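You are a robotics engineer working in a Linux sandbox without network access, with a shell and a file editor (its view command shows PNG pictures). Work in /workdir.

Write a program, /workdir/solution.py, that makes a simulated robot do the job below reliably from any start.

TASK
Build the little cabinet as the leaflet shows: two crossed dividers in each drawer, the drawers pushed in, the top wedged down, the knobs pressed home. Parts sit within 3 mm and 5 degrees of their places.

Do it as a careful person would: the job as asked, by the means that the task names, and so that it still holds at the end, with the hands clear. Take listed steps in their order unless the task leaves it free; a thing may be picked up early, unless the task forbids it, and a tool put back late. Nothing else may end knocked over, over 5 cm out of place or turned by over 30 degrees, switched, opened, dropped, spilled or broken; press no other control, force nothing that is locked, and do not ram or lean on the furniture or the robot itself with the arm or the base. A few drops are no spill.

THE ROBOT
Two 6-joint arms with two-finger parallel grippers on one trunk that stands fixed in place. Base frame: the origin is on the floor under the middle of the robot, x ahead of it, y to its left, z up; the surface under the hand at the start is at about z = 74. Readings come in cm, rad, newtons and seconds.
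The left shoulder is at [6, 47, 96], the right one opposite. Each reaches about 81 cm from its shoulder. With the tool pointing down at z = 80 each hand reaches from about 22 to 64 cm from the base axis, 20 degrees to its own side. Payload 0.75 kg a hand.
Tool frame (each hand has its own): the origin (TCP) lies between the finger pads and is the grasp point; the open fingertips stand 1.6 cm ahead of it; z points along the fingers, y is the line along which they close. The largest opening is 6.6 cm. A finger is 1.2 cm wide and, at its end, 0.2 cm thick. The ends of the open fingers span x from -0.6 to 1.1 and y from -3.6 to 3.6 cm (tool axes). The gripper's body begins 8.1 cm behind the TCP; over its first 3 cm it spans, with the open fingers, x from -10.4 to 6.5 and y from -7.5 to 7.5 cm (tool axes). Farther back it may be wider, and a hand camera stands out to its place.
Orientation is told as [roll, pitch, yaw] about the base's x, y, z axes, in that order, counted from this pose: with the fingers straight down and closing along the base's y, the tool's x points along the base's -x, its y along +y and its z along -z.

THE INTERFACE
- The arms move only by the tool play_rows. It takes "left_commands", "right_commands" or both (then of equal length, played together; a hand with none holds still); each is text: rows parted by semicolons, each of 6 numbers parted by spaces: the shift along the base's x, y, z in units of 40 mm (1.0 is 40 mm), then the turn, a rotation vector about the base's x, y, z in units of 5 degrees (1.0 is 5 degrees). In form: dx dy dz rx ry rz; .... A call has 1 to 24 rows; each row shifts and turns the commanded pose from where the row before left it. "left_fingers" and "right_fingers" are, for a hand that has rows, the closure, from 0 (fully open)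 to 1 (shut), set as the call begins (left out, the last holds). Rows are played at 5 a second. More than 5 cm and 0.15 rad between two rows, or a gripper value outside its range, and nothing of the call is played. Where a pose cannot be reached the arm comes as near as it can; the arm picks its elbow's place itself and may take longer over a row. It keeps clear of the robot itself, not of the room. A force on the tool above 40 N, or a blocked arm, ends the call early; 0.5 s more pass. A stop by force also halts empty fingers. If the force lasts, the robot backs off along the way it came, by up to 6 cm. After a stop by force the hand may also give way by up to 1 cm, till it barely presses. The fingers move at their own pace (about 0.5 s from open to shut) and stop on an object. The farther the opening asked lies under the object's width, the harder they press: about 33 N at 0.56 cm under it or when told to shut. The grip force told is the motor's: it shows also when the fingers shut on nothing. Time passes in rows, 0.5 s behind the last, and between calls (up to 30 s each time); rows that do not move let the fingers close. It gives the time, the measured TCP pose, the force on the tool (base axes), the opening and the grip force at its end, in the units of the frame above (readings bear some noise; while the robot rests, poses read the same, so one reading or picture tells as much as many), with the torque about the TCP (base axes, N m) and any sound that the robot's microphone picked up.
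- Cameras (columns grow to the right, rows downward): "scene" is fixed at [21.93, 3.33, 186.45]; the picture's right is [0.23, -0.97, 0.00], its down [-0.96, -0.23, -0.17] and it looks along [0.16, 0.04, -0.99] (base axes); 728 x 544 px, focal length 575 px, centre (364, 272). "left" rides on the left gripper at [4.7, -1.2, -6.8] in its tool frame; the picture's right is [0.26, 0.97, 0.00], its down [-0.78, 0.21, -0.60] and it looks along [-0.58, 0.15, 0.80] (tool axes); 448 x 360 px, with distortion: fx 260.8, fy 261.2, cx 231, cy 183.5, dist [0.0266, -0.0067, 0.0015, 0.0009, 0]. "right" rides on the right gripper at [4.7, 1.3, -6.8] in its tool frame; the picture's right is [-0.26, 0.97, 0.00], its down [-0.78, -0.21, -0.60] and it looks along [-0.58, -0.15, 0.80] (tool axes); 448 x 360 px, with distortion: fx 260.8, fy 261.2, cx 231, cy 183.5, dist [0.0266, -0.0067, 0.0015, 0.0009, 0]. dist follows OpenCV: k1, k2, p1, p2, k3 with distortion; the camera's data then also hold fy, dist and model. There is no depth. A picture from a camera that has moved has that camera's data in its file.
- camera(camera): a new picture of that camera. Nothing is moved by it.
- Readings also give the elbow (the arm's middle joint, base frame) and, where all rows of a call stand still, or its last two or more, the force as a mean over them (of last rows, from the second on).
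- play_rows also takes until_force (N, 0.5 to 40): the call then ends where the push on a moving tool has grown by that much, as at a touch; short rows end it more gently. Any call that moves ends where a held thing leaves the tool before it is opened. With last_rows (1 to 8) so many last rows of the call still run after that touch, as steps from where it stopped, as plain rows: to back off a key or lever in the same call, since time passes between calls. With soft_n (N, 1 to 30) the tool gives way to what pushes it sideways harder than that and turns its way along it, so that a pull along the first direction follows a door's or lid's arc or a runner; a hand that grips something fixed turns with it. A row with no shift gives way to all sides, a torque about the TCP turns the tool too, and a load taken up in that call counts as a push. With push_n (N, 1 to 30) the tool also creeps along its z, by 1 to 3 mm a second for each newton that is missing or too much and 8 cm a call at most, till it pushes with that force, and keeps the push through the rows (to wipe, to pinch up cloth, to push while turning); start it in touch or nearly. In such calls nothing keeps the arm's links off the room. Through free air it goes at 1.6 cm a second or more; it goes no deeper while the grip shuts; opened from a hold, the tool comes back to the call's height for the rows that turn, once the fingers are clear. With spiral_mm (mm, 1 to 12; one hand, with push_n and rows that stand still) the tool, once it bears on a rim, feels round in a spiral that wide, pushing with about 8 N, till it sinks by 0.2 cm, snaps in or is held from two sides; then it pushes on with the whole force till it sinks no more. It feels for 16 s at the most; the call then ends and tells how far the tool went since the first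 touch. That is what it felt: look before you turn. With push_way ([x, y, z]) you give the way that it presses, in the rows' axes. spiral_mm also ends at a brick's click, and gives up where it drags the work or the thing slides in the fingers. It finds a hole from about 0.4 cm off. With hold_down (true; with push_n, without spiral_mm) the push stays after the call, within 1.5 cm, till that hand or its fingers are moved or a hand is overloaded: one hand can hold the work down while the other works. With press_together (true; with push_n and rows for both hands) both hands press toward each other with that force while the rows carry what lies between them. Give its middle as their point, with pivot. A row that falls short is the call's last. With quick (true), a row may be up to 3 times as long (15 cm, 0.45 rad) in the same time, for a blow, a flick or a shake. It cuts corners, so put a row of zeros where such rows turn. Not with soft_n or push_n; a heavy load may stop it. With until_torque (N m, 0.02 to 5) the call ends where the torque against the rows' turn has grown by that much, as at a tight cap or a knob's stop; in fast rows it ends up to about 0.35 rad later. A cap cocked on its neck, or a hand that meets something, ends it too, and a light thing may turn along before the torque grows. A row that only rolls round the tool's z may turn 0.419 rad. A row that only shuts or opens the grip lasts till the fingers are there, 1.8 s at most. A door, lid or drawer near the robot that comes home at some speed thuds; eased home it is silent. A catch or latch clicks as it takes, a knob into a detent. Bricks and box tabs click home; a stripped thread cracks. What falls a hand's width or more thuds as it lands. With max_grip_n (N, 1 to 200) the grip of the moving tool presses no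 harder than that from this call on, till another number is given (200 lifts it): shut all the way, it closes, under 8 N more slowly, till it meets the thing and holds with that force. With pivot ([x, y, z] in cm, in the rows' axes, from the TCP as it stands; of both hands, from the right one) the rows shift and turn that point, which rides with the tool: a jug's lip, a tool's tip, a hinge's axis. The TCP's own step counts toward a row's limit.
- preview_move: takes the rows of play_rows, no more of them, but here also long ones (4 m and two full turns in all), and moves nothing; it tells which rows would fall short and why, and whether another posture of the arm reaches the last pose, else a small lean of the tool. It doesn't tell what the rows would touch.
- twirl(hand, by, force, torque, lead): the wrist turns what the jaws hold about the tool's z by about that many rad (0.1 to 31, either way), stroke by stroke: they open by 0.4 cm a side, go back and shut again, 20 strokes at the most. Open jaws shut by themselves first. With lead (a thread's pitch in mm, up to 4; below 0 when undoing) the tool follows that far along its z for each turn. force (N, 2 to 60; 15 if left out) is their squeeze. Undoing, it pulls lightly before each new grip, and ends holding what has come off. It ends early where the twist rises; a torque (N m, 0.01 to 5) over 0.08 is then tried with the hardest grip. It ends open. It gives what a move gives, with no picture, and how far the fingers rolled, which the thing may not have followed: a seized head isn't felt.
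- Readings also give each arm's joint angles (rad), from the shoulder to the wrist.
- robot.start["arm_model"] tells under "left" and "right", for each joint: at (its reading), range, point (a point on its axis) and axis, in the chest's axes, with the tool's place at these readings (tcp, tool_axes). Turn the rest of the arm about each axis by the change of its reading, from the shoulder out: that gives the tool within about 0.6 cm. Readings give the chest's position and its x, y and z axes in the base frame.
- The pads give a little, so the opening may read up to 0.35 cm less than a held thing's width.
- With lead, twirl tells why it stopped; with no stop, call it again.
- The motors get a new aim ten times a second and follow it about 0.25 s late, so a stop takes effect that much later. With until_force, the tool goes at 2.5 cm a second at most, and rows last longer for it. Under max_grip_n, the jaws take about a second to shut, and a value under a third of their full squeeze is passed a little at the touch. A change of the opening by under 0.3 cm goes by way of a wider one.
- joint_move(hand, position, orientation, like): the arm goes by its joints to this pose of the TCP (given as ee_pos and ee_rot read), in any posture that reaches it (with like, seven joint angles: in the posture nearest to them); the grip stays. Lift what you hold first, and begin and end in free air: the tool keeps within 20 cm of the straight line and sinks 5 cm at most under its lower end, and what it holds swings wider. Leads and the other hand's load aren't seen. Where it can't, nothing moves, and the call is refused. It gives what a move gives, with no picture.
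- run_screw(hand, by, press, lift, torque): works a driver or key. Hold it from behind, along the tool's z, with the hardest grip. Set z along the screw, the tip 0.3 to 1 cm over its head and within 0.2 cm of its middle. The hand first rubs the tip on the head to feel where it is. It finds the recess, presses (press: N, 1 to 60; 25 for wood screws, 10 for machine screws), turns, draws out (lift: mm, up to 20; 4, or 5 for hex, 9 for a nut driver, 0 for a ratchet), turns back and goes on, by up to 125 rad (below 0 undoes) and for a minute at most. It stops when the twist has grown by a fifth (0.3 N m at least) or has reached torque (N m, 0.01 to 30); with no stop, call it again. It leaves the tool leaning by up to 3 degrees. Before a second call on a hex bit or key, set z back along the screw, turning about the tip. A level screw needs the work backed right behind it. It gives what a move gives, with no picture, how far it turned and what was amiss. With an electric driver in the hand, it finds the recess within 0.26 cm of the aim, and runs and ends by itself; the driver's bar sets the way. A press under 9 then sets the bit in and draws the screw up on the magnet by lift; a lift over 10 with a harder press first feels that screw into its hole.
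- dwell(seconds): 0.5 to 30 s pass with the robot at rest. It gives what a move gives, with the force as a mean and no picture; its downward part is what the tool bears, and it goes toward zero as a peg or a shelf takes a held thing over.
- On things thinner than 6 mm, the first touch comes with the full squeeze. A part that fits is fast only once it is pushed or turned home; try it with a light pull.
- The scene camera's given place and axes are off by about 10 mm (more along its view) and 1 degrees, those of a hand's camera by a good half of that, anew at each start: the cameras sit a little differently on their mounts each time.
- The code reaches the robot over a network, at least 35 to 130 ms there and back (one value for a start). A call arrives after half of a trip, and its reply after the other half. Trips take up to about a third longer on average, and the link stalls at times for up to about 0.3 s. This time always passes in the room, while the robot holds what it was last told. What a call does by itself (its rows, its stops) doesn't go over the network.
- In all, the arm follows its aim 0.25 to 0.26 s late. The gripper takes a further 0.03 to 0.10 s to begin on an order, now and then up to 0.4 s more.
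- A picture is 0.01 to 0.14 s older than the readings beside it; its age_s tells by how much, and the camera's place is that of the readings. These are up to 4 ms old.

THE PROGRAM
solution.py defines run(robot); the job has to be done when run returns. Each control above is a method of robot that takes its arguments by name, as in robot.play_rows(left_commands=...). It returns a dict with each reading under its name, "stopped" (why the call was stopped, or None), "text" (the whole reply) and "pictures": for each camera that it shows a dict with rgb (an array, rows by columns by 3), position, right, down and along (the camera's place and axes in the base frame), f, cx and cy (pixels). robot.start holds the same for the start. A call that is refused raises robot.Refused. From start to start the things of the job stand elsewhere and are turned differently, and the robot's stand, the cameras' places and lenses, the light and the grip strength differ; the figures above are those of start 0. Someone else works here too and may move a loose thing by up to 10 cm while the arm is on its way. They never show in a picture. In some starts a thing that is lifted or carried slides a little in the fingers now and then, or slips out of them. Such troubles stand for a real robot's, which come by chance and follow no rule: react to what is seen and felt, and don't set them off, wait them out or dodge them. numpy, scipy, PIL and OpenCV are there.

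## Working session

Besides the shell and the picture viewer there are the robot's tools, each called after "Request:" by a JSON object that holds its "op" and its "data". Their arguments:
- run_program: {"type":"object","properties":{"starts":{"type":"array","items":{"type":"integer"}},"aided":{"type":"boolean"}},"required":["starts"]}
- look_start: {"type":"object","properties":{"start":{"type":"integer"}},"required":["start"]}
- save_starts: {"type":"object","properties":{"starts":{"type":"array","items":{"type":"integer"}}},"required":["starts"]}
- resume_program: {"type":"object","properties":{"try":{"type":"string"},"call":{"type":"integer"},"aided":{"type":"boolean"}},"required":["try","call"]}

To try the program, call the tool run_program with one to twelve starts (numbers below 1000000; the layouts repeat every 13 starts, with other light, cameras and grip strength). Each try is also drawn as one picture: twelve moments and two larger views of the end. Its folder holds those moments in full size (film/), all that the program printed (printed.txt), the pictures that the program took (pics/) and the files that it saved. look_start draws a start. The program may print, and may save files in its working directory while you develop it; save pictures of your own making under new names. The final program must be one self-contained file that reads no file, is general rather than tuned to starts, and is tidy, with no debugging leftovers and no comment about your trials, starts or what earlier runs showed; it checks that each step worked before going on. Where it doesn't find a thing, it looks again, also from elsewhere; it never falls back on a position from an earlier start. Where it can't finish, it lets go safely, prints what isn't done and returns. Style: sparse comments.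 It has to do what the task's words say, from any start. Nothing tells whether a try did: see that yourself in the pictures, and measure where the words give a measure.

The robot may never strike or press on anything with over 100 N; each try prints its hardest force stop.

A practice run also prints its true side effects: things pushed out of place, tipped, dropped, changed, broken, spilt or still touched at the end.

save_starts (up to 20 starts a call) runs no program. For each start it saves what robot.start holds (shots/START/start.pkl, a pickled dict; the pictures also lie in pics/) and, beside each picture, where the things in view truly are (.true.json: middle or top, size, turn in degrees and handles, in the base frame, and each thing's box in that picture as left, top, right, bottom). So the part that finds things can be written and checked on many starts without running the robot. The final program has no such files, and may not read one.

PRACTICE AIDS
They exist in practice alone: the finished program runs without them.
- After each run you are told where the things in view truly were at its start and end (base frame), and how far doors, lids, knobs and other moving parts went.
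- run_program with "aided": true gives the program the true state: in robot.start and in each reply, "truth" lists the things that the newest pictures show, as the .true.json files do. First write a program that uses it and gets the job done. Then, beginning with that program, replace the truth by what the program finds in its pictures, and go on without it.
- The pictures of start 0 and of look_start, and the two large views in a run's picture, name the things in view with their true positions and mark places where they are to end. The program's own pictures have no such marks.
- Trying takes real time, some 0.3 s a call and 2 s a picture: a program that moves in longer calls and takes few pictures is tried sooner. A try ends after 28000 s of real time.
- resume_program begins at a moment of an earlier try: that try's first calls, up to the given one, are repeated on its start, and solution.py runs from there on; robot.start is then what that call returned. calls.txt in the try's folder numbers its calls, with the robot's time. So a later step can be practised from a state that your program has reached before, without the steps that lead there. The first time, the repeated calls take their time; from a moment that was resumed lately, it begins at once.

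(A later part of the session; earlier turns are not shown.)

```bash
cd /workdir && cat src/i_survey.py src/b_kin.py
```

```text
NAMES = {FOOT: "foot", TOP: "top", DRAWER: "drawer", SIDES[1]: "left side", SIDES[-1]: "right side", BACK: "back",
         LONG_DIVIDER: "long divider", SHORT_DIVIDER: "short divider", WEDGE: "wedge", KNOB: "knob",
         PANEL_RACK: "panel rack", DIVIDER_RACK: "divider rack", KNOB_BLOCK: "block"}
QUARTER = math.pi / 2
STATIONS = [{side: forward(side, vec(swing * sign, lean, bend, 0, 1.6, 0))[0] for side, (swing, lean, bend) in (
    (outer, (0.18, 0.3, 1.0)), (inner, (-1.15, 0.6, 0.65))) for sign in [np.sign(SHOULDER[side][1])]}
    for outer, inner in itertools.permutations(SHOULDER)] + [PARKED]
# The ways in which the small parts lie, the usual one first.
RESTS = {WEDGE: [resting(WEDGE, turn) for turn in (np.zeros(3), EX * QUARTER, -EX * QUARTER,
                                                   rotvec(rot(EY * 0.098) @ rot(EX * math.pi)))],
         KNOB: [resting(KNOB, EY * turn) for turn in (QUARTER, 0, 0.385, -QUARTER)]}


def part(shape, local=None, parent=None):
    return Frame(resting(shape) if local is None else local, parent, shape, NAMES[shape])


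def panel_rack():
    rack = part(PANEL_RACK)
    return [rack, part(SIDES[1], pose((0, 6, 2.2)), rack), part(SIDES[-1], pose((0, -1.02, 2.2)), rack),
            part(BACK, moved(flat(0, -6.02, 0.55, -QUARTER), turn=0.037 * EX), rack)]


def divider_rack():
    rack = part(DIVIDER_RACK)
    return [rack] + [part(shape, slot, rack) for slot, shape in SLOTS]


def toppled(thing):
    return thing.T[2, :3] @ RESTS[thing.shape][0][2, :3] < 0.9


def middle_of(thing):
    return apply(thing.T, thing.shape.middle)


class Survey(Bench):
    """Finds the parts and learns the errors of the cameras and the arms."""

    def all_of(self, *shapes):
        return [thing for thing in self.things if thing.shape in shapes]

    def the(self, shape):
        return self.all_of(shape)[0]

    def find_mounts(self):
        for arm in self.arms:
            view = View(self.robot.start["pictures"][arm.side], arm.camera)
            Fit([view], arm.fingers, arm.fingers, [arm.camera], spread((0.5, 0.5, 0.9), 0.007), 3).search(4, 4000)

    def spot(self, view, members, yaws, besides=(), count=4):
        """Puts an assembly where the scene picture shows it; tells how well it matches there."""
        root, results = members[0], []
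        root.local = rest = resting(root.shape)
        known = [thing for thing in self.things if thing not in members] + list(besides)
        for T in flat_places(view, members, np.array(yaws) * DEG, count, known):
            root.local = T @ rest
            fit = Fit([view], members, members + known, [root], lying(root.T, 0.6, 0.06), 3).refine((4, 3, 2))
            results.append((fit.score, fit.overall(), root.local))
        _, match, root.local = max(results, key=lambda result: result[0])
        return match

    def spot_plates(self, view):
        """The top and the foot have one outline, so both ways of telling them apart are tried."""
        results = []
        for shapes in ((TOP, FOOT), (FOOT, TOP)):
            first, second = plates = [part(shape) for shape in shapes]
            match = self.spot(view, [first], range(0, 180, 5)) + self.spot(view, [second], range(0, 180, 5), [first])
            results.append((match, plates))
        return max(results, key=lambda result: result[0])[1]

    def whole_table(self):
        """A scene view pieced together from pictures with the arms in several places; it leaves them parked."""
        images, weights = [], []
        for k, stations in enumerate(STATIONS):
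            for side, T in stations.items():
                self.place_joints(getattr(self, side), T)
            view = self.view()
            clear = cv2.distanceTransform(np.uint8(~silhouette(view, view.blockers)), cv2.DIST_L2, 3)
            images.append(view.rgb), weights.append(np.exp(clear.clip(0, 50) / 3 + k)[..., None])
        rgb = np.sum(np.multiply(images, weights), 0) / np.sum(weights, 0)
        return View({**self.robot.start["pictures"]["scene"], "rgb": rgb.round().astype(np.uint8)}, self.scene_camera)

    def find_large_parts(self, view):
        """Finds them all anew, and corrects the camera's pose by them; tells how well each then matches."""
        def keep(root, *members):
            self.add(root, lying(root.T, 6, 0.2, 0.02, 0.002))
            for member in members:
                self.add(member, spread(0.07, (0.015, 0.03 if member.shape is BACK else 0.01, 0.01)))
        self.things.clear()
        self.belief.reset(self.scene_camera, spread((0.8, 0.8, 1.3), 0.015))
        for drawer in (part(DRAWER) for _ in range(3)):
            self.spot(view, [drawer], range(0, 360, 5))
            keep(drawer)
        for plate in self.spot_plates(view):
            keep(plate)
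        for members in (panel_rack(), divider_rack(), [part(KNOB_BLOCK)]):
            self.spot(view, members, range(-20, 21, 5))
            keep(*members)
        return self.learn([view], near=True)

    def find_again(self, view, root, match):
        """Searches a scene picture for a better place of a large part; tells how well it then matches."""
        members, before = [root] + [thing for thing in self.things if thing.parent and thing.root is root], root.local
        found = self.spot(view, members, yaw_of(before) / DEG + np.arange(-45, 46, 5))
        if found < max(0.65, match + 0.08) or norm(root.place - before[:3, 3]) > 20:
            root.local = before
            return match
        self.belief.reset(root, lying(root.T, 0.3, 0.03, 0.02, 0.002))
        self.learn([view], near=True)
        return found

    def astray(self, matches, limit):
        """The large parts on the table that do not match the pictures."""
        return [thing for thing, share in matches.items()
                if share < limit and thing.parent is None and thing.shape not in (*RESTS, *BOARDS) and thing not in self.lost]

    def check_scene(self):
        """Looks at the whole table and finds anew what has been moved; tells whether all was found."""
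        matches = self.look(None)
        return all([self.find_again(self.views[0], thing, matches[thing]) > 0.55 for thing in self.astray(matches, 0.7)])

    def map_table(self, view):
        self.table, leaflet = table_and_leaflet(view, self.things)
        self.fixtures[1:] = [Frame(np.eye(4), None, leaflet)] if leaflet else []

    def candidates(self, view):
        """What may be a wedge or a knob in the view, the plainest first."""
        return [part(shape, flat(*place, 0, yaw or 0) @ RESTS[shape][0])
                for place, yaw in dark_spots(view, self.things, self.table) for shape in [KNOB if yaw is None else WEDGE]]

    def note_small_parts(self, view):
        self.spots = self.candidates(view)[:5 - len(self.all_of(WEDGE, KNOB))]

    def darkness(self, thing, view):
        """The share of a small part's place in the view that is as dark as such a part."""
        points = apply(thing.T, 0.4 * thing.shape.middle + 0.6 * thing.shape.skin(0.4))
        points = points[view.sees(points, [other for other in self.things if other is not thing])]
        columns, rows = view.project(points).astype(int).T
        return np.mean(view.image[rows, columns, 1] < 75) if len(points) > 10 else 0.0

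    def recognise(self, view, place):
        """The small part that a close view shows about a place, or None."""
        def merit(fit, odds):
            return fit.score * odds * self.darkness(fit.shown[0], view)
        fits = []
        for shape, rests in RESTS.items():
            for k, rest in enumerate(rests):
                for yaw in range(0, 360, 360 if abs(rest[2, 0]) > 0.9 else 30):
                    thing = part(shape, flat(*place[:2], 0, yaw * DEG) @ rest)
                    fit = Fit([view], [thing], self.things + [thing], [thing], lying(thing.T, 0.6, 0.15, 0.05, 0.015), 2.5)
                    for twist in fit.guesses(1, 600):
                        fit.step_by(twist)
                        fits.append((fit.refine((4, 2)), 1.0 if k else 1.08))
        fits.sort(key=lambda entry: -merit(*entry))
        fits = [(fit.search(2, 600), odds) for fit, odds in fits[:6]]
        for fit, _ in sorted(fits, key=lambda entry: -merit(*entry)):
            thing, = fit.shown
            if fit.overall() > (0.55 if thing.shape is KNOB else 0.68) and self.darkness(thing, view) > 0.7:
                return thing
        return None

    def identify(self, spot):
        """Looks at a spot closely; gives the part that lies there, or None."""
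        point, thing = middle_of(spot), None
        for arm in sorted(self.arms, key=lambda arm: norm(point - SHOULDER[arm.side])):
            across = spot.T[:3, 1] * (spot.shape is WEDGE)
            if arm.held is None and self.observe(arm, [spot], point, 15, lambda along: abs(along @ across) - 4 * abs(along[2] + 0.75)):
                self.look(arm)
                thing = self.recognise(self.views[0], point)
                if thing:
                    self.add(thing, lying(thing.T, 0.3, 0.05, 0.02, 0.002))
                    self.learn(self.views, near=True)
                    break
        self.spots.remove(spot)
        return thing

    def find_fallen(self, thing, point):
        """Searches about a point for a large part that may lie in any way; gives the seat that it has dropped into, if any."""
        known, seats = [other for other in self.things if other.root is not thing], list(filter(None, (thing.home, thing.seat)))
        arm = min(self.arms, key=lambda arm: (arm.held is not None, norm(point - SHOULDER[arm.side])))
        side, thinnest = self.rng.normal(size=3), (thing.shape.high - thing.shape.low).argmin()
        self.look(None)
        views = [self.views[0].frozen(self.fixtures[1:])]
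        for subjects, distance, liking in (([], 14, lambda along: along @ side - 5 * abs(along[2] + 0.85)),
                                           ([thing], 9, lambda along: 2 * abs(along @ thing.T[:3, thinnest]) - along @ side / 2)):
            if self.observe(arm, subjects, middle_of(thing) if subjects else point, distance + 1.6 * thing.shape.radius, liking):
                self.look(arm)
                views.append(self.views[0].frozen(self.fixtures[1:]))
            match, thing.local = Fall(views, thing.shape, point, known, self.rng).best([thing.T] + [seat.T for seat in seats])
            self.belief.reset(thing, spread(0.2, 0.04))
        if match < 0.6:
            raise Trouble(f"the fallen {thing.name} is not to be seen")
        corners = thing.shape.corners
        return next((seat for seat in seats if seat.parent and np.allclose(
            np.sort(apply(inv(seat.T) @ thing.T, corners), 0), np.sort(corners, 0), atol=0.5)), None)

    def overviews(self):
        """Views of the table: from the scene camera, then from the hands."""
        for arm in self.arms:
            self.park(arm)
        self.check_scene()
        yield self.views[0]
        for x, y in itertools.product((35, 58), (-38, -14, 10, 34)):
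            arm = self.left if y > 0 else self.right
            if self.observe(arm, [], vec(x, y, TABLE), 32, lambda along: -4 * along[2]):
                self.look(arm)
                yield self.views[0]

    def find_small_part(self, shape):
        """Searches the table till a loose wedge or knob is known."""
        views = self.overviews()
        while all(thing.parent for thing in self.all_of(shape)):
            if self.spots:
                self.identify(min(self.spots, key=lambda spot: spot.shape is not shape))
            elif view := next(views, None):
                self.note_small_parts(view)
            else:
                raise Trouble(f"no {NAMES[shape]} is to be seen")

    def vantages(self, arm, point, distance):
        """Postures from which the hand's camera looks at the point, and the camera's pose at each."""
        for heading, lean, roll in itertools.product(range(0, 360, 30), (0, 22, 44, 66), (0, 60, 180, 300)):
            if lean or not roll:
                T = pose(R=tool_axes(heading * DEG, lean * DEG, roll * DEG))
                camera = T @ arm.camera.local
                T[:3, 3] = point - distance * camera[:3, 2] - camera[:3, 3]
                q = arm.solve(T) if camera[2, 2] < -0.15 else None
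                if q is not None:
                    yield q, T @ arm.camera.local

    def observe(self, arm, subjects, point, distance=17.0, liking=lambda along: 0.0):
        """Brings a hand's camera to where it sees most of the subjects' edges near the point."""
        near = [t for t in self.obstacles([arm.tool]) + self.other(arm).body
                if norm(middle_of(t) - point) < distance + t.shape.radius + 5]
        options = [(0.5 * strain(q[None]) + 0.02 * rows_between(arm.q, q) - liking(camera[:3, 2]) + extra, q, camera[:3, 3])
                   for scale, extra in ((1, 0), (1.4, 0.5), (2, 1.5)) for q, camera in self.vantages(arm, point, scale * distance)]
        rated = []
        for cost, q, eye in sorted(options, key=lambda option: option[0]):
            if len(rated) < 14 and self.clearance(arm, [q], None if arm.held else OPEN, self.cargo(arm))[0] > 1.5:
                for subject in subjects:
                    points = apply(subject.T, subject.shape.samples(apply(inv(subject.T), eye), 0.04)[0])
                    points = points[np.linalg.norm(points - point, axis=1) < 0.55 * distance]
                    for thing in near:
                        points = points[~thing.shape.hides(apply(inv(thing.T), eye), apply(inv(thing.T), points))]
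                    cost -= math.log(len(points) + 1) / len(subjects)
                rated.append((cost, q))
        for _, q in sorted(rated, key=lambda option: option[0])[:3]:
            path = self.route(arm, q, None if arm.held else OPEN)
            if path:
                self.run_along(arm, path, None if arm.held else OPEN)
                return True
        return False

    def find_arm_errors(self):
        """Looks at the parts from several sides with each hand."""
        foot, top, rack, dividers = map(self.the, (FOOT, TOP, PANEL_RACK, DIVIDER_RACK))
        drawers = sorted(self.all_of(DRAWER), key=lambda drawer: drawer.place[0])
        tours = {self.right: ((top, 20, 60), (foot, 80, 45), (rack, -20, 45), (top, 120, 70), (rack, 40, 70)),
                 self.left: ((drawers[1], -20, 60), (foot, -80, 45), (dividers, 20, 45), (drawers[0], -120, 70),
                             (drawers[2], -40, 70))}
        for arm, tour in tours.items():
            good = 0
            for thing, heading, dip in tour:
                wanted = rot(EZ * heading * DEG) @ rot(EY * dip * DEG) @ EX
                if self.observe(arm, [thing], thing.place + EZ * (8 if thing is rack else 1), 27 if good < 2 else 22,
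                                lambda along: 6 * along @ wanted):
                    good += self.look(arm).get(thing, 0) > 0.5
            self.park(arm)
            if good < 3:
                raise Trouble(f"the {arm.side} hand's camera does not find the parts")
UPPER_ARM, UPPER_BEND, FOREARM, HAND_LENGTH = math.hypot(5.955, 30.0), math.atan2(5.955, 30.0), 30.0, 19.98
SHOULDER = {"left": vec(6, 47, 96), "right": vec(6, -47, 96)}
JOINT_LOW = vec(-1.9, -1.6, 0.52, -2.9, 0.16, -3.0)
JOINT_HIGH = vec(1.9, 1.17, 2.9, 2.9, 2.1, 3.0)


def forward(side, q):
    """Tool pose, and the point and axis of each joint."""
    R0 = rot(EZ * q[0])
    R1 = R0 @ rot(EY * (q[1] + UPPER_BEND))
    R2 = R0 @ rot(EY * (q[1] + q[2]))
    R3 = R2 @ rot(EZ * q[3])
    R4 = R3 @ rot(EY * q[4])
    shoulder = SHOULDER[side]
    elbow = shoulder + R1[:, 2] * UPPER_ARM
    wrist = elbow + R2[:, 2] * FOREARM
    T = pose(wrist + R4[:, 2] * HAND_LENGTH, R4 @ rot(EZ * q[5]))
    return (T, np.array([shoulder, shoulder, elbow, wrist, wrist, wrist]),
            np.array([EZ, R0[:, 1], R0[:, 1], R2[:, 2], R3[:, 1], R4[:, 2]]))


def inverse(side, T):
    """Joint angles, for one pose or for many, with the elbow up and the wrist bent down."""
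    x, y, z = np.moveaxis(T[..., :3, 3] - HAND_LENGTH * T[..., :3, 2] - SHOULDER[side], -1, 0)
    bend = np.arccos(np.clip((x * x + y * y + z * z - UPPER_ARM ** 2 - FOREARM ** 2) / (2 * UPPER_ARM * FOREARM), -1, 1))
    q0, q2 = np.arctan2(y, x), bend + UPPER_BEND
    q1 = (np.arctan2(np.hypot(x, y), z) - UPPER_BEND
          - np.arctan2(FOREARM * np.sin(bend), UPPER_ARM + FOREARM * np.cos(bend)))
    c0, s0, c, s = np.cos(q0), np.sin(q0), np.cos(q1 + q2), np.sin(q1 + q2)
    M = np.stack([c0 * c, s0 * c, -s, -s0, c0, 0 * c, c0 * s, s0 * s, c], -1).reshape(*q0.shape, 3, 3) @ T[..., :3, :3]
    return np.stack([q0, q1, q2, np.arctan2(M[..., 1, 2], M[..., 0, 2]), np.arccos(np.clip(M[..., 2, 2], -1, 1)),
                     np.arctan2(M[..., 2, 1], -M[..., 2, 0])], -1)


def strain(qs):
    """How near a run of postures, or each of many runs, comes to the joints' limits; infinite if it passes them."""
    margins = np.minimum(qs - JOINT_LOW, JOINT_HIGH - qs)
    possible = (margins.min((-2, -1)) > 0) & (np.ptp(qs, axis=-2).max(-1) < 1.5)
    return np.where(possible, np.exp(-np.abs(margins) / 0.12).sum(-1).max(-1), math.inf)


def jacobian(side, q):
    """Rows: shift of the TCP, then turn of the tool."""
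    T, points, axes = forward(side, q)
    return np.vstack([np.cross(axes, T[:3, 3] - points).T, axes.T])
```

```bash
cd /workdir && cat x_dev.py x3.py dev.py t67.py; ls runs | tail -15
```

```text
import pickle, os, sys, time, traceback, io, json
np.set_printoptions(precision=2, suppress=True, linewidth=200)
_G = globals()
def _names():
    N = {}
    for k, v in list(_G.items()):
        if isinstance(v, Shape) or (isinstance(v, type) and v.__module__ == Shape.__module__): N.setdefault(id(v), k)
    for k in ('SIDES', 'FINGERS'):
        for s in (1, -1): N[id(_G[k][s])] = f'{k}[{s}]'
    return N
def save_state(obj, f, robot=None):
    N = _names()
    class P(pickle.Pickler):
        def persistent_id(self, o):
            if o is robot and o is not None: return 'ROBOT'
            return N.get(id(o))
    with open(f, 'wb') as h: P(h, 4).dump(obj)
def load_state(f, robot=None):
    class U(pickle.Unpickler):
        def persistent_load(self, k): return robot if k == 'ROBOT' else eval(k, _G)
    j = U(open(f, 'rb')).load()
    for a in j.arms: a.__dict__.setdefault('trail', []); a.__dict__.setdefault('adrift', False); a.__dict__.setdefault('angles', None); a.__dict__.setdefault('force', np.zeros(3))
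    F = j.all_of(FOOT)
    for t in j.things + j.spots + j.fixtures:
        t.__dict__.setdefault('home', None)
        if 'seat' not in t.__dict__:
            t.seat = None
            if t.parent in F and t.shape is DRAWER: t.seat = drawer_seat(F[0], int(round(t.local[2, 3] / 4.6)))
            elif t.parent in F and t.shape is WEDGE: t.seat = wedge_seat(F[0], int(np.sign(t.local[1, 3])))
            elif t.parent and t.root in F: t.seat = Seat(t.local, t.parent)
    for t in j.things:
        if t.seat: t.seat.__dict__.setdefault('wobble', 0.06 if t.seat.tight else 0.012); t.seat.__dict__.setdefault('drifts', [])
    j.__dict__.setdefault('snaps', 0); j.__dict__.setdefault('lost', {}); j.__dict__.setdefault('fast', set())
    return j
def _vget(self):
    d = dict(self.__dict__); d.pop('image'); d['_maps'] = {}; return d
def _vset(self, d):
    self.__dict__.update(d)
    self.image = cv2.GaussianBlur(self.rgb.astype(np.float32), (0, 0), 0.7)
    self.image *= 110 / max(50.0, float(np.percentile(self.image, 65)))
View.__getstate__, View.__setstate__ = _vget, _vset
def overlay(v, things, sc=1.4, step=4):
    im = cv2.resize(np.ascontiguousarray(v.rgb[:, :, ::-1]), None, fx=sc, fy=sc, interpolation=cv2.INTER_CUBIC)
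    o = Outline(v, things, things, (), step)
    for p in (o.pixels + 0.5) * sc - 0.5: cv2.circle(im, (int(p[0] * 16), int(p[1] * 16)), 9, (255, 0, 0), -1, cv2.LINE_AA, 4)
    return im[::-1, ::-1].copy() if v.size[0] < 500 else im
def log(*a):
    with open('log.txt', 'a') as f: print(*a, file=f)
def start_number():
    try: return int(os.getcwd().split('start')[-1].split('/')[0].split('_')[0])
    except Exception: return None
_why = ['']
def _tinit(self, text): _why[0] = text; Exception.__init__(self, text)
Trouble.__init__ = _tinit
_Fall = Fall
class Fall(_Fall):
    def __init__(self, views, shape, point, things, rng):
        super().__init__(views, shape, point, things, rng); global LASTFALL; LASTFALL = (point, views); self.all = []
    def polished(self, T, level=False):
        r = super().polished(T, level); self.all.append(r); global DBG; DBG = sorted(self.all, key=lambda r: -r[0]); return r
class Dev(Job):
    n = 0; looked = 0; calls = 0; t = 0.0; last = {}
    def take(self, reply):
        self.calls += 1; self.t = reply['time']; self.last = {k: v for k, v in reply.items() if k not in ('pictures', 'arm_model')}
        txt = reply.get('text', '')
        if reply.get('stopped') or any(w in txt.lower() for w in ('sound', 'click', 'thud', 'heard')):
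            log('   !!', self.calls - 1, reply.get('stopped'), [l[:120] for l in txt.splitlines() if not l.startswith(('left', 'right', 'chest', 'time', 'stop'))])
        return super().take(reply)
    def view(self, arm=None):
        self.calls += 1
        robot = self.robot; dev = self
        class Spy:
            def camera(s, camera):
                r = robot.camera(camera=camera); dev.truth = r.get('truth') or []; return r
        self.robot = Spy()
        try: return super().view(arm)
        finally: self.robot = robot
    truth = []
    def true_of(self, x):
        key = x.name.split()[-1]; key = {'drawer': 'drawer box'}.get(key, key)
        c = [t for t in self.truth if t['name'].endswith(key) and norm(vec(*t['centre']) - middle_of(x)) < 3 and (x.shape not in (LONG_DIVIDER, SHORT_DIVIDER) or t['name'] == x.name)]
        return min(c, key=lambda t: norm(vec(*t['centre']) - middle_of(x))) if c else None
    def versus(self, x, ref):
        t, r = self.true_of(x), ref and self.true_of(ref)
        if not t: return ''
        off = vec(*t['centre']) - middle_of(x) - ((vec(*r['centre']) - middle_of(ref)) * (1, 1, 0) if r else 0)
        z = apply(x.T, x.shape.corners)[:, 2]
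        return 'TRUE-bel mm %s%s z %s/%s tilt %s' % (np.round(10 * off @ x.T[:3, :3]).astype(int), '' if r else '*', t['foot_top_z'], np.round([z.min(), z.max()], 1), t.get('tilt'))
    def say(self, *a): log('%5.0f c%-4d' % (self.t, self.calls - 1), *a)
    def learn(self, views, near=False):
        self.n += 1; t = time.process_time(); self.looked = self.calls
        keep = getattr(self, 'views', None); self.views = views
        save_state(self, f'k{self.n:03d}.pkl', self.robot)
        before = {x: x.T for x in self.things}
        m = super().learn(views, near)
        for k, v in enumerate(views):
            im = overlay(v, self.things); cv2.putText(im, f'{self.n} t={self.t:.0f}', (5, 18), 0, 0.5, (0, 255, 255), 1)
            cv2.imwrite(f'o{self.n:03d}{"abc"[k]}.jpg', im)
        who = ''.join('L' if v.frame is self.left.camera else 'R' if v.frame is self.right.camera else 'S' for v in views)
        self.say(f' look {self.n}{who} {time.process_time() - t:.1f}s', ' '.join('%s %.2f(%.1f)' % (x.name.replace(' ', '_')[:8], s, 10 * np.linalg.norm(
            apply(x.T, x.shape.corners) - apply(before[x], x.shape.corners), axis=1).max()) for x, s in m.items() if s < 0.5 or np.abs(x.T - before[x]).max() > 0.035))
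        return m
    def force(self, arm): return np.array(self.last[arm.side + '_ft_force'])
    def lag(self, arm, seat):
        s, b = super().lag(arm, seat)
        if getattr(self, 'lastlag', None) != (self.calls, self.n): self.say('   lag %.2f/%.1f' % (s, seat.depth), 'beside', np.round(10 * b, 1), 'deg', np.round(rotvec((inv(seat.T) @ arm.held.T)[:3, :3]) / DEG, 1), 'F', self.force(arm), self.versus(arm.held, seat.parent) if self.looked == self.calls else '')
        self.lastlag = (self.calls, self.n)
        return s, b
    def grasp(self, thing, plan):
        T = thing.T @ plan.like @ plan.grip.T
        self.say('GRASP', thing.name, plan.arm.side, 'cost %.2f lean %.0f short %.1f' % (plan.cost, math.acos(min(1, -T[2, 2])) / DEG, plan.short), 'tip', apply(plan.grip.T, FINGER_TIP), 'z', plan.grip.T[:3, 2], 'x', plan.grip.T[:3, 0])
        super().grasp(thing, plan)
        D = thing.local @ plan.grip.T @ pose(FINGER_TIP)
        self.say('  closed gap', plan.arm.gap, 'grip', self.last[plan.arm.side + '_gripper_force'], 'off mm', 10 * (D[:3, 3] - FINGER_TIP))
    def face(self, thing, way, plan, *a):
        T = thing.T @ plan.grip.T
        self.say('FACE', thing.name, plan.arm.side, 'cost %.2f' % plan.cost, 'tip', apply(plan.grip.T, FINGER_TIP), 'z', plan.grip.T[:3, 2], 'x', plan.grip.T[:3, 0], 'strength %.0f' % plan.arm.strength(plan.arm.joints(T), thing.T[:3, :3] @ way))
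        super().face(thing, way, plan, *a)
    def lean(self, arm, seat, beside):
        p = super().lean(arm, seat, beside)
        if beside[1] > 0.8: self.front = p
        self.say('   lean', np.round(10 * beside, 1), 'sunk %.2f' % ((p - self.front) @ seat.way), 'F', self.force(arm)); self.lag(arm, seat)
        return p
    bearing = None
    def bear(self, arm, thing, way, *a):
        self.bearing = apply(arm.tool.T, FINGER_TIP); self.say('BEAR', arm.side, 'strength %.1f' % arm.strength(arm.q, way))
        try: return super().bear(arm, thing, way, *a)
        finally: self.bearing = None
    def play(self, aims, gap=None):
        super().play(aims, gap); arm = next(iter(aims))
        if self.bearing is not None:
            self.say('   bear F', self.force(arm), 'moved', apply(arm.tool.T, FINGER_TIP) - self.bearing, 'other', self.force(self.other(arm)))
            if self.truth and self.spy:
                self.view(arm); self.say('      ', [(t['name'][-4:], t['centre']) for t in self.truth if t['name'] in ('drawer knob', 'cabinet foot', 'tusk wedge') and norm(vec(*t['centre'][:2]) - self.the(FOOT).place[:2]) < 12])
    spy = False
    def find_in_hand(self, arm):
        r = super().find_in_hand(arm)
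        D = arm.held.local @ arm.plan.grip.T @ pose(FINGER_TIP)
        self.say('   in hand%s mm' % (' SLID' if r > 0.35 else ''), 10 * (D[:3, 3] - FINGER_TIP), 'deg', rotvec(D[:3, :3]) / DEG, 'gap', arm.gap, arm.held.name, self.versus(arm.held, None))
        return r
    def choose_site(self):
        t = time.process_time(); T = super().choose_site(); self.say('SITE', T[:2, 3], round(yaw_of(T) / DEG), '%.0fs' % (time.process_time() - t)); return T
    def release(self, arm, *a):
        if not self.holds(arm): self.say('SLIPPED OUT', arm.held.name, arm.gap)
        super().release(arm, *a)
    drops = (); dropping = False
    def run_along(self, arm, path, gap=None):
        if not (self.dropping and arm.held and arm.held.name.split()[-1] in self.drops): return super().run_along(arm, path, gap)
        self.dropping = False; rng = np.random.default_rng(self.calls + 7 * (start_number() or 0))
        qs = [a + (b - a) * share for a, b in zip(path, path[1:]) for share in eased(2 + int(1.3 * rows_between(a, b)))]
        k = int(rng.uniform(0, self.late) * len(qs)); self.say('FORCED DROP', arm.held.name, k, len(qs))
        if k: self.follow(arm, qs[:k])
        self.follow(arm, (qs[k:] + qs[-1:] * 3)[:3], arm.gap + 1.0); self.rest(arm, 0, 2)
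        raise Trouble('forced drop')
    late = 0.6
    def find_fallen(self, thing, point):
        t = time.process_time()
        try: r = super().find_fallen(thing, point)
        finally: self.dbg = (thing, *LASTFALL); save_state(self, f'f{self.n:03d}.pkl', self.robot); self.dbg = None
        self.say('FOUND FALLEN', 'in seat' if r else '', thing.name, middle_of(thing), 'up', thing.T[2, :3], 'from', point, '%.0fs' % (time.process_time() - t), self.versus(thing, None))
        return r
    def make_handy(self, thing, placings):
        t = time.process_time(); self.say('HANDY', thing.name, middle_of(thing), thing.T[2, :3]); r = super().make_handy(thing, placings); self.say('HANDY done', r); return r
    def shove(self, thing):
        self.say('SHOVE', thing.name, middle_of(thing)); super().shove(thing)
    def recover(self, afresh):
        self.say('RECOVER', afresh, self.why, [a.gap for a in self.arms]); print('(%s)' % self.why, end=' ')
        self.nrec += 1
        if self.nrec > self.maxrec: raise RuntimeError('too many')
        super().recover(afresh)
    nrec = 0; maxrec = 12
    @property
    def why(self): return _why[0]
    def step(self, name, f, *a):
        t = self.t; self.say('=====', name); self.nrec = max(0, self.nrec - 2); self.dropping = True
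        try:
            r = f(*a) if name == 'begin' else self.attempt(f, *a); print(name, '%.0f' % (self.t - t), end='; '); self.checkpoint(name); return True
        except Trouble as e:
            print(name, 'TROUBLE', e, end='; '); self.say('TROUBLE', e, [a.gap for a in self.arms]); return False
        except Exception:
            print(name, 'CRASH', traceback.format_exc()[-400:] if self.nrec <= self.maxrec else ''); log(traceback.format_exc()); return False
    def checkpoint(self, name):
        save_state(self, f'cp_{self.calls - 1:04d}_{name.replace(" ", "_")}.pkl', self.robot)
    def snap(self, arm, tag):
        v = self.view(arm); self.views = [v]; save_state(self, f's_{tag}.pkl', self.robot)
        cv2.imwrite(f's_{tag}.jpg', overlay(v, self.things))
NAMES_SHORT = 'foot sideL sideR back div0l div0s div1l div1s div2l div2s drawer0 drawer1 drawer2 top wedge1 wedge-1 knob0 knob1 knob2 check'.split()
def dev_steps(j):
    if not hasattr(j, 'S'): j.S = [(f.__name__, a) for _, f, *a in j.steps()]
    return [(n, lambda f=f, a=a: getattr(j, f)(*a)) for n, (f, a) in zip(NAMES_SHORT, j.S)]
def run(robot):
    cfg = json.load(open('/workdir/cfg.json'))
    if cfg.get('resume'):
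        j = load_state(cfg['resume'], robot); j.n = 500
    else:
        j = Dev(robot)
        if not j.step('begin', j.begin): return
    j.drops = cfg.get('drops', ())
    S = dev_steps(j); names = [n for n, _ in S]
    for name, f in S[names.index(cfg.get('first', 'foot')):names.index(cfg.get('last', 'check')) + 1]:
        if not j.step(name, f) and not cfg.get('go_on'): break
    if cfg.get('last', 'check') == 'check': j.leave()
import pickle,json,glob,sys,os,time
import numpy as np
np.set_printoptions(precision=3,suppress=True,linewidth=170)
for _f in sorted(glob.glob('/workdir/src/*.py')):
    exec(compile(open(_f).read(),_f,'exec'))
def loadpic(f):
    f=f.replace('.png','')
    p=json.load(open(f+'.json'));p['rgb']=cv2.imread(f+'.png')[:,:,::-1].copy();return p
def start(s): return pickle.load(open(f'/workdir/shots/{s}/start.pkl','rb'))
def truth(s):
    seen={}
    for c in ['scene','left','right']:
        for t in json.load(open(f'/workdir/shots/{s}/pics/000_{c}.true.json'))['things']: seen[(t['name'],tuple(t['centre']))]=t
    return [seen[k] for k in sorted(seen)]
def draw(v,shown,things=None,sc=1.4,step=4,col=(255,0,0)):
    im=cv2.resize(np.ascontiguousarray(v.rgb[:,:,::-1]),None,fx=sc,fy=sc,interpolation=cv2.INTER_CUBIC)
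    o=Outline(v,shown,shown if things is None else things,(),step)
    for p in (o.pixels+0.5)*sc-0.5: cv2.circle(im,(int(p[0]*16),int(p[1]*16)),10,col,-1,cv2.LINE_AA,4)
    return im[::-1,::-1].copy() if v.size[0]<500 else im
def grid(ims,cols,out='/workdir/v/a.png'):
    ims=list(ims)
    while len(ims)%cols: ims.append(ims[0]*0)
    cv2.imwrite(out,np.vstack([np.hstack(ims[i:i+cols]) for i in range(0,len(ims),cols)]))
def label(im,t):
    cv2.putText(im,str(t),(5,18),0,0.5,(0,255,255),1);return im
def true_world(s):
    W=[];tr=truth(s)
    for t in tr:
        x,y,z=t['centre'];a=(t['yaw']+90)*DEG;n=t['name']
        if n=='cabinet foot': W.append(Frame(flat(x,y,76.2,a),None,FOOT,'foot'))
        if n=='cabinet top': W.append(Frame(flat(x,y,74,a),None,TOP,'top'))
        if n=='drawer box': W.append(Frame(flat(x,y,74,a),None,DRAWER,'drawer'))
        if n=='cabinet back':
            R=Frame(flat(x,y+6.2,74),None,PANEL_RACK,'rack');W.append(R)
            W+=[Frame(pose((0,6,2.2)),R,SIDES[1],'sideL'),Frame(pose((0,-1,2.2)),R,SIDES[-1],'sideR'),Frame(pose((0,-6.0,0.55),rot(EX*0.037)@rot(EZ*-math.pi/2)),R,BACK,'back')]
    x,y,z=[t for t in tr if t['name']=='long divider'][0]['centre']
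    R=Frame(flat(x+11.22,y,74),None,DIVIDER_RACK,'drack');W.append(R)
    W+=[Frame(pose((-11.22+4.5*i,0,0.6)),R,(LONG_DIVIDER,SHORT_DIVIDER)[i%2],'div') for i in range(6)]
    return W
def scatter(x,y,title='',w=300,h=220,c=None,yl=None,line=False):
    im=np.full((h,w,3),255,np.uint8);x=np.array(x,float);y=np.array(y,float)
    x0,x1=x.min(),x.max()+1e-9;y0,y1=yl or (y.min(),y.max()+1e-9)
    P=np.c_[10+(x-x0)/(x1-x0)*(w-20),h-20-(y-y0)/(y1-y0)*(h-40)].astype(int)
    col=np.zeros((len(x),3)) if c is None else cv2.applyColorMap((255*(np.array(c,float)-np.min(c))/(np.ptp(np.array(c,float))+1e-9)).astype(np.uint8)[:,None],cv2.COLORMAP_JET)[:,0]
    for p,k in zip(P,col): cv2.circle(im,tuple(map(int,p)),2,tuple(map(int,k)),-1)
    if line: cv2.polylines(im,[P.astype(np.int32)],False,(0,0,0))
    cv2.putText(im,f'{title} y[{y0:.3g},{y1:.3g}]',(3,12),0,0.4,(0,0,200),1);cv2.putText(im,f'x[{x0:.3g},{x1:.3g}]',(3,h-4),0,0.4,(0,0,200),1)
    cv2.rectangle(im,(0,0),(w-1,h-1),(150,150,150));return im
exec(open('/workdir/x_dev.py').read())
def crop(v,p,half=30,sc=10,things=(),gamma=0.55,step=1.5):
    c=np.round(v.project(np.array(p,float))).astype(int)
    M=np.array([[sc,0,(half-c[0]+0.5)*sc-0.5],[0,sc,(half-c[1]+0.5)*sc-0.5]],float)
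    im=cv2.warpAffine(np.ascontiguousarray(v.rgb[:,:,::-1]),M,(int(2*half*sc),)*2,flags=cv2.INTER_CUBIC)
    im=(255*(im/255.)**gamma).astype(np.uint8)
    if things:
        o=Outline(v,things,things,(),step)
        for q in o.pixels@M[:,:2].T+M[:,2]: cv2.circle(im,(int(q[0]*16),int(q[1]*16)),16,(255,0,0),-1,cv2.LINE_AA,4)
    return im[::-1,::-1].copy()
exec(open('/workdir/dev.py').read())
ims=[]
for n in (222,223,224):
    m=load_state(f'runs/044_start42/k{n}.pkl');a=m.right;w=a.held;s=w.seat
    print(n,'q',a.q,'lag',Hands.lag(m,a,s),'local',w.local[:3,3],'zero',a.zero)
    T0=a.tool.T.copy()
    r=Bench.learn(m,m.views); print({t.name:round(v,2) for t,v in r.items()})
    print('  after',Hands.lag(m,a,s),'tool moved',a.tool.place-T0[:3,3],'local',w.local[:3,3])
    if n<224:
      for v in m.views: ims.append(crop(v,middle_of(w),75,4,m.things+a.fingers,step=3))
print((inv(MOUNTS['right'])@a.camera.local)[:3,3],rotvec((inv(MOUNTS['right'])@a.camera.local)[:3,:3])/DEG,a.camera.local[:3,3])
grid(ims,2)
042_start37
042_start41
042_start47
044_start103
044_start112
044_start31
044_start33
044_start35
044_start38
044_start39
044_start40
044_start41
044_start42
044_start45
044_start47
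```

```bash
cd /workdir && cat src/e_vision.py
```

```text
DIRECTIONS = 12


def spread(shift, turn):
    """Covariance of a pose from the deviations of its shift and turn, in its own axes."""
    return np.diag(np.concatenate([np.broadcast_to(shift, 3), np.broadcast_to(turn, 3)]) ** 2 + 1e-8)


def spread_about(T, shift, turn):
    """The same, with the deviations told at the pose T within the frame."""
    carry = np.kron(np.eye(2), T[:3, :3])
    carry[:3, 3:] = skew(T[:3, 3]) @ T[:3, :3]
    return carry @ spread(shift, turn) @ carry.T


class Frame:
    """A pose that rides on its parent, with the shape that stands there, if any."""

    def __init__(self, local, parent=None, shape=None, name=""):
        self.local, self.parent, self.shape, self.name = local, parent, shape, name
        self.seat = self.home = None

    @property
    def T(self):
        return self.local if self.parent is None else self.parent.T @ self.local

    @property
    def place(self):
        return self.T[:3, 3]

    def put(self, T, parent=None):
        self.local, self.parent = T if parent is None else inv(parent.T) @ T, parent

    @property
    def root(self):
        return self if self.parent is None else self.parent.root

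    def rides_on(self, other):
        return self is other or (self.parent is not None and self.parent.rides_on(other))

    def nudge(self, twist):
        self.local = self.local @ pose(twist[:3], rot(twist[3:]))

    def twist_to(self, local):
        step = inv(self.local) @ local
        return np.concatenate([step[:3, 3], rotvec(step[:3, :3])])


def given_pose(picture):
    u, _, v = np.linalg.svd(np.array([picture["right"], picture["down"], picture["along"]], float).T)
    return pose(picture["position"], u @ v)


def edge_maps(image):
    """For each direction, how much of an edge runs that way through each pixel."""
    gx, gy = (cv2.Sobel(image, cv2.CV_32F, *order) / 8 for order in ((1, 0), (0, 1)))
    xx, xy, yy = (cv2.GaussianBlur(cv2.transform(a * b, np.ones((1, 3))), (0, 0), 0.8)
                  for a, b in ((gx, gx), (gx, gy), (gy, gy)))
    maps = []
    for k in range(DIRECTIONS):
        c, s = math.cos(k * math.pi / DIRECTIONS), math.sin(k * math.pi / DIRECTIONS)
        across = np.maximum(xx * (s * s) - xy * (2 * s * c) + yy * (c * c), 0)
        edge = np.maximum(np.sqrt(across) - 1.5 * np.sqrt(np.maximum(xx + yy - across, 0)), 0) ** 2
        maps.append((255 * edge / (edge + 36)).astype(np.uint8))
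    return maps


def widened(maps, blur):
    kernel = np.ones((2 * blur - 1,) * 2, np.uint8)
    return np.array([cv2.GaussianBlur(cv2.dilate(m, kernel), (0, 0), 0.6 * blur) for m in maps])


def direction_index(rise, run):
    return np.round(np.arctan2(rise, run) * DIRECTIONS / math.pi).astype(int) % DIRECTIONS


class View:
    """A picture, the frame of its camera, and the robot's own parts that stand in the way."""

    def __init__(self, picture, frame, blockers=()):
        self.frame, self.blockers = frame, list(blockers)
        self.rgb = np.asarray(picture["rgb"])
        self.focal = vec(picture["f"], picture.get("fy") or picture["f"])
        self.centre = vec(picture["cx"], picture["cy"])
        self.dist = np.zeros(5) if picture.get("dist") is None else np.array(picture["dist"], float)
        self.size = vec(*self.rgb.shape[1::-1])
        self.image = cv2.GaussianBlur(self.rgb.astype(np.float32), (0, 0), 0.7)
        self.image *= 110 / max(50.0, float(np.percentile(self.image, 65)))
        self._maps = {}

    def frozen(self, fixtures):
        """Keeps the view valid when the arms move on, and lets the fixtures block it too."""
        self.frame = Frame(self.frame.T)
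        self.blockers = [Frame(member.T, None, member.shape) for member in self.blockers + fixtures]
        return self

    def lens(self, points):
        depth = np.maximum(points[..., 2], 0.1)
        x, y = points[..., 0] / depth, points[..., 1] / depth
        k1, k2, p1, p2, k3 = self.dist
        r2 = np.minimum(x * x + y * y, 2.0)
        gain = 1 + r2 * (k1 + r2 * (k2 + r2 * k3))
        return np.stack([x * gain + 2 * p1 * x * y + p2 * (r2 + 2 * x * x),
                         y * gain + p1 * (r2 + 2 * y * y) + 2 * p2 * x * y], -1) * self.focal + self.centre

    def project(self, points):
        return self.lens(apply(inv(self.frame.T), points))

    def rays(self, pixels):
        K = np.array([[self.focal[0], 0, self.centre[0]], [0, self.focal[1], self.centre[1]], [0, 0, 1]])
        plain = cv2.undistortPoints(np.asarray(pixels, float).reshape(-1, 1, 2), K, self.dist).reshape(-1, 2)
        return np.column_stack([plain, np.ones(len(plain))]) @ self.frame.T[:3, :3].T

    def on_level(self, pixels, z):
        eye, rays = self.frame.place, self.rays(pixels)
        return eye + rays * ((z - eye[2]) / np.minimum(rays[:, 2], -1e-3))[:, None]

    def sees(self, points, things, margin=0.12):
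        T = self.frame.T
        local = apply(inv(T), points)
        pixels = self.lens(local)
        seen = (local[:, 2] > 3.3) & np.all((pixels > 3) & (pixels < self.size - 4), 1)
        for group, grow in ((self.blockers, margin), (things, -0.006)):
            for thing in group:
                if seen.any():
                    back = inv(thing.T)
                    seen[seen] = ~thing.shape.hides(apply(back, T[:3, 3]), apply(back, points[seen]), grow)
        return seen

    def maps(self, blur):
        if blur not in self._maps:
            if 0 not in self._maps:
                self._maps[0] = edge_maps(self.image)
            self._maps[blur] = widened(self._maps[0], blur)
        return self._maps[blur]

    def crossings(self, pixels, along, reach, keep=3):
        """Offsets and strengths of the strongest picture edges across each sample."""
        across = along[:, ::-1] * (-1, 1)
        steps = np.arange(-reach - 1, reach + 1.01, 0.5)
        profile = 0
        for k in (-1.5, 0, 1.5):
            grid = (pixels[:, None] + across[:, None] * steps[:, None] + along[:, None] * k).astype(np.float32)
            profile = profile + cv2.remap(self.image, grid[..., 0], grid[..., 1], cv2.INTER_LINEAR,
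                                          borderMode=cv2.BORDER_REPLICATE) / 3
        slope = np.linalg.norm(profile[:, 2:] - profile[:, :-2], axis=2)
        before, here, after = slope[:, :-2], slope[:, 1:-1], slope[:, 2:]
        peaks = np.where((here >= after) & (here > before), here, 0)
        offsets = steps[2:-2] + 0.25 * (before - after) / np.minimum(before - 2 * here + after, -1e-6)
        best = np.argsort(-peaks, 1)[:, :keep]
        strength = np.take_along_axis(peaks, best, 1)
        return np.where(strength > 0, np.take_along_axis(offsets, best, 1), 99), strength


class Outline:
    """Samples of the things' edges in one view, and how they move with the free frames."""

    def __init__(self, view, shown, things, free=(), step=5.0):
        self.view, self.shown = view, list(shown)
        T = view.frame.T
        points, ways, owner = [np.zeros((0, 3))], [np.zeros((0, 3))], [np.zeros(0, int)]
        for k, thing in enumerate(self.shown):
            M = thing.T
            p, w = thing.shape.samples(apply(inv(M), T[:3, 3]), step / view.focal[0])
            points.append(apply(M, p)), ways.append(w @ M[:3, :3].T), owner.append(np.full(len(p), k))
        points, ways, owner = np.concatenate(points), np.concatenate(ways), np.concatenate(owner)
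        seen = view.sees(points, things)
        points, ways, self.owner = points[seen], ways[seen], owner[seen]
        self.points, self.pixels = points, view.project(points)
        slopes = np.stack([view.project(points + 0.001 * axis) - self.pixels for axis in np.eye(3)], -1) / 0.001
        along = np.einsum("nij,nj->ni", slopes, ways)
        self.along = along / np.maximum(np.linalg.norm(along, axis=1, keepdims=True), 1e-9)
        self.motion = np.zeros((len(points), 2, 6 * len(free)))
        for k, frame in enumerate(free):
            sense = np.array([t.rides_on(frame) for t in self.shown], float)[self.owner] - view.frame.rides_on(frame)
            M = frame.T
            turning = np.cross(M[:3, :3].T, (points - M[:3, 3])[:, None]).transpose(0, 2, 1)
            self.motion[:, :, 6 * k:6 * k + 6] = sense[:, None, None] * np.concatenate(
                [slopes @ M[:3, :3], slopes @ turning], 2)
        self.across = np.einsum("ni,nij->nj", self.along[:, ::-1] * (-1, 1), self.motion)

    def merit(self, twists, blur):
        """Summed edge evidence for each of many twists."""
        maps = self.view.maps(blur)
        way = direction_index(self.along[:, 1], self.along[:, 0])
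        u = (twists @ self.motion[:, 0].T + self.pixels[:, 0] + 0.5).astype(int).clip(0, maps.shape[2] - 1)
        v = (twists @ self.motion[:, 1].T + self.pixels[:, 1] + 0.5).astype(int).clip(0, maps.shape[1] - 1)
        return maps[way, v, u].sum(1) / 255


class Fit:
    """Moves the free frames, within their joint prior, till the shown things' edges match the views."""

    def __init__(self, views, shown, things, free, prior, step=5.0):
        self.views, self.shown, self.things, self.step = views, list(shown), list(things), step
        self.free, self.prior = list(free), prior
        self.origin = self.state()
        self.weight = np.linalg.inv(self.prior)
        self.covariance, self.support, self.score = self.prior, {}, 0.0

    def outlines(self, step):
        found = [Outline(view, self.shown, self.things, self.free, step) for view in self.views]
        return [o for o in found if len(o.pixels)]

    def pull(self):
        return np.concatenate([frame.twist_to(local) for frame, local in zip(self.free, self.origin)])

    def state(self):
        return [frame.local for frame in self.free]

    def restore(self, state=None):
        for frame, local in zip(self.free, state or self.origin):
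            frame.local = local

    def step_by(self, twist):
        for k, frame in enumerate(self.free):
            frame.nudge(twist[6 * k:6 * k + 6])

    def refine(self, reaches=(5, 3, 2)):
        for reach in reaches:
            outlines = self.outlines(self.step)
            if not outlines:
                self.support, self.score = {}, 0.0
                return self
            found = [o.view.crossings(o.pixels, o.along, reach) for o in outlines]
            offsets, strength = (np.concatenate(part) for part in zip(*found))
            trust = np.clip((strength - 1.5) / 9, 0, 1) * (0.3 + 0.7 * strength / (strength[:, :1] + 1e-6))
            J = np.concatenate([o.across for o in outlines])
            pull, twist, rows = self.pull(), np.zeros(J.shape[1]), np.arange(len(J))
            for scale in np.geomspace(0.7 * reach, max(0.5, 0.2 * reach), 6):
                weights = trust / (1 + ((offsets - (J @ twist)[:, None]) / scale) ** 2) ** 2
                pick = weights.argmax(1)
                w = 0.5 * weights[rows, pick]
                H = J.T @ (J * w[:, None]) + self.weight
                twist = np.linalg.solve(H, J.T @ (w * offsets[rows, pick]) + self.weight @ pull)
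            self.step_by(twist)
        self.covariance = np.linalg.inv(H)
        hit = (np.clip((strength - 1.5) / 5, 0, 1) * np.exp(-0.5 * ((offsets - (J @ twist)[:, None]) / 0.7) ** 2)).max(1)
        owner = np.concatenate([o.owner for o in outlines])
        self.support = {t: (float(hit[owner == k].mean()), int(np.sum(owner == k)))
                        for k, t in enumerate(self.shown) if np.any(owner == k)}
        pull = self.pull()
        self.score = float(np.sum(hit - 0.25) - 0.5 * pull @ self.weight @ pull)
        return self

    def doubt(self):
        """By how many pixels the edges of the least certain thing may be off."""
        worst = 0.0
        for o in self.outlines(2 * self.step):
            variance = np.sum((o.across @ self.prior) * o.across, 1)
            worst = max(worst, np.max(np.bincount(o.owner, variance) / np.maximum(np.bincount(o.owner), 1)))
        return math.sqrt(worst)

    def guesses(self, count, tries):
        """Twists, drawn from the prior and bred, under which many edges match."""
        outlines = self.outlines(1.7 * self.step)
        if not outlines:
            return []
        J = np.concatenate([o.across for o in outlines])
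        root = np.linalg.cholesky(self.prior)
        seen = J @ root
        doubt = math.sqrt(np.mean(np.sum(seen ** 2, 1)))
        gains, axes = np.linalg.eigh(seen.T @ seen / len(J))
        gains = np.sqrt(np.maximum(gains, 1e-12))
        rng = np.random.default_rng(0)
        flock = rng.normal(size=(tries, len(root))) * (gains > 0.3) * 1.3
        for blur in [b for b in (6, 4) if b < doubt] + [2, 1]:
            for _ in range(2):
                merit = sum(o.merit(flock @ (root @ axes).T, blur) for o in outlines) - 0.3 * np.sum(flock ** 2, 1)
                leaders, order = [], np.argsort(-merit)
                while len(order) and len(leaders) < 24:
                    leaders.append(flock[order[0]])
                    order = order[np.linalg.norm((flock[order] - leaders[-1]) * gains, axis=1) > blur + 0.5]
                noise = np.minimum(0.5 * blur / gains, 0.5) * (gains > 0.3)
                flock = np.concatenate([leaders, np.repeat(leaders, 40, 0) + rng.normal(
                    size=(40 * len(leaders), len(root))) * noise])
        return [root @ axes @ leader for leader in leaders[:count]]

    def search(self, count=3, tries=2500):
        start, results = self.state(), []
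        for twist in [np.zeros(len(self.prior))] + self.guesses(count, tries):
            self.restore(start)
            self.step_by(twist)
            self.refine((4, 2))
            results.append((self.score, self.state()))
        self.restore(max(results, key=lambda result: result[0])[1])
        return self.refine((3, 2))

    def matches(self):
        """For each thing that shows well enough, the share of its edges that were found; for one on the table, together
        with all that it bears."""
        found = {}
        for thing in self.things:
            members = [entry for other, entry in self.support.items() if other is thing or other.root is thing]
            total = sum(count for _, count in members)
            if total >= (25 if thing.parent is None and thing.shape.radius > 5 else 8):
                found[thing] = sum(share * count for share, count in members) / total
        return found

    def overall(self, least=12):
        total = sum(count for _, count in self.support.values())
        return sum(share * count for share, count in self.support.values()) / total if total >= least else 0.0
```

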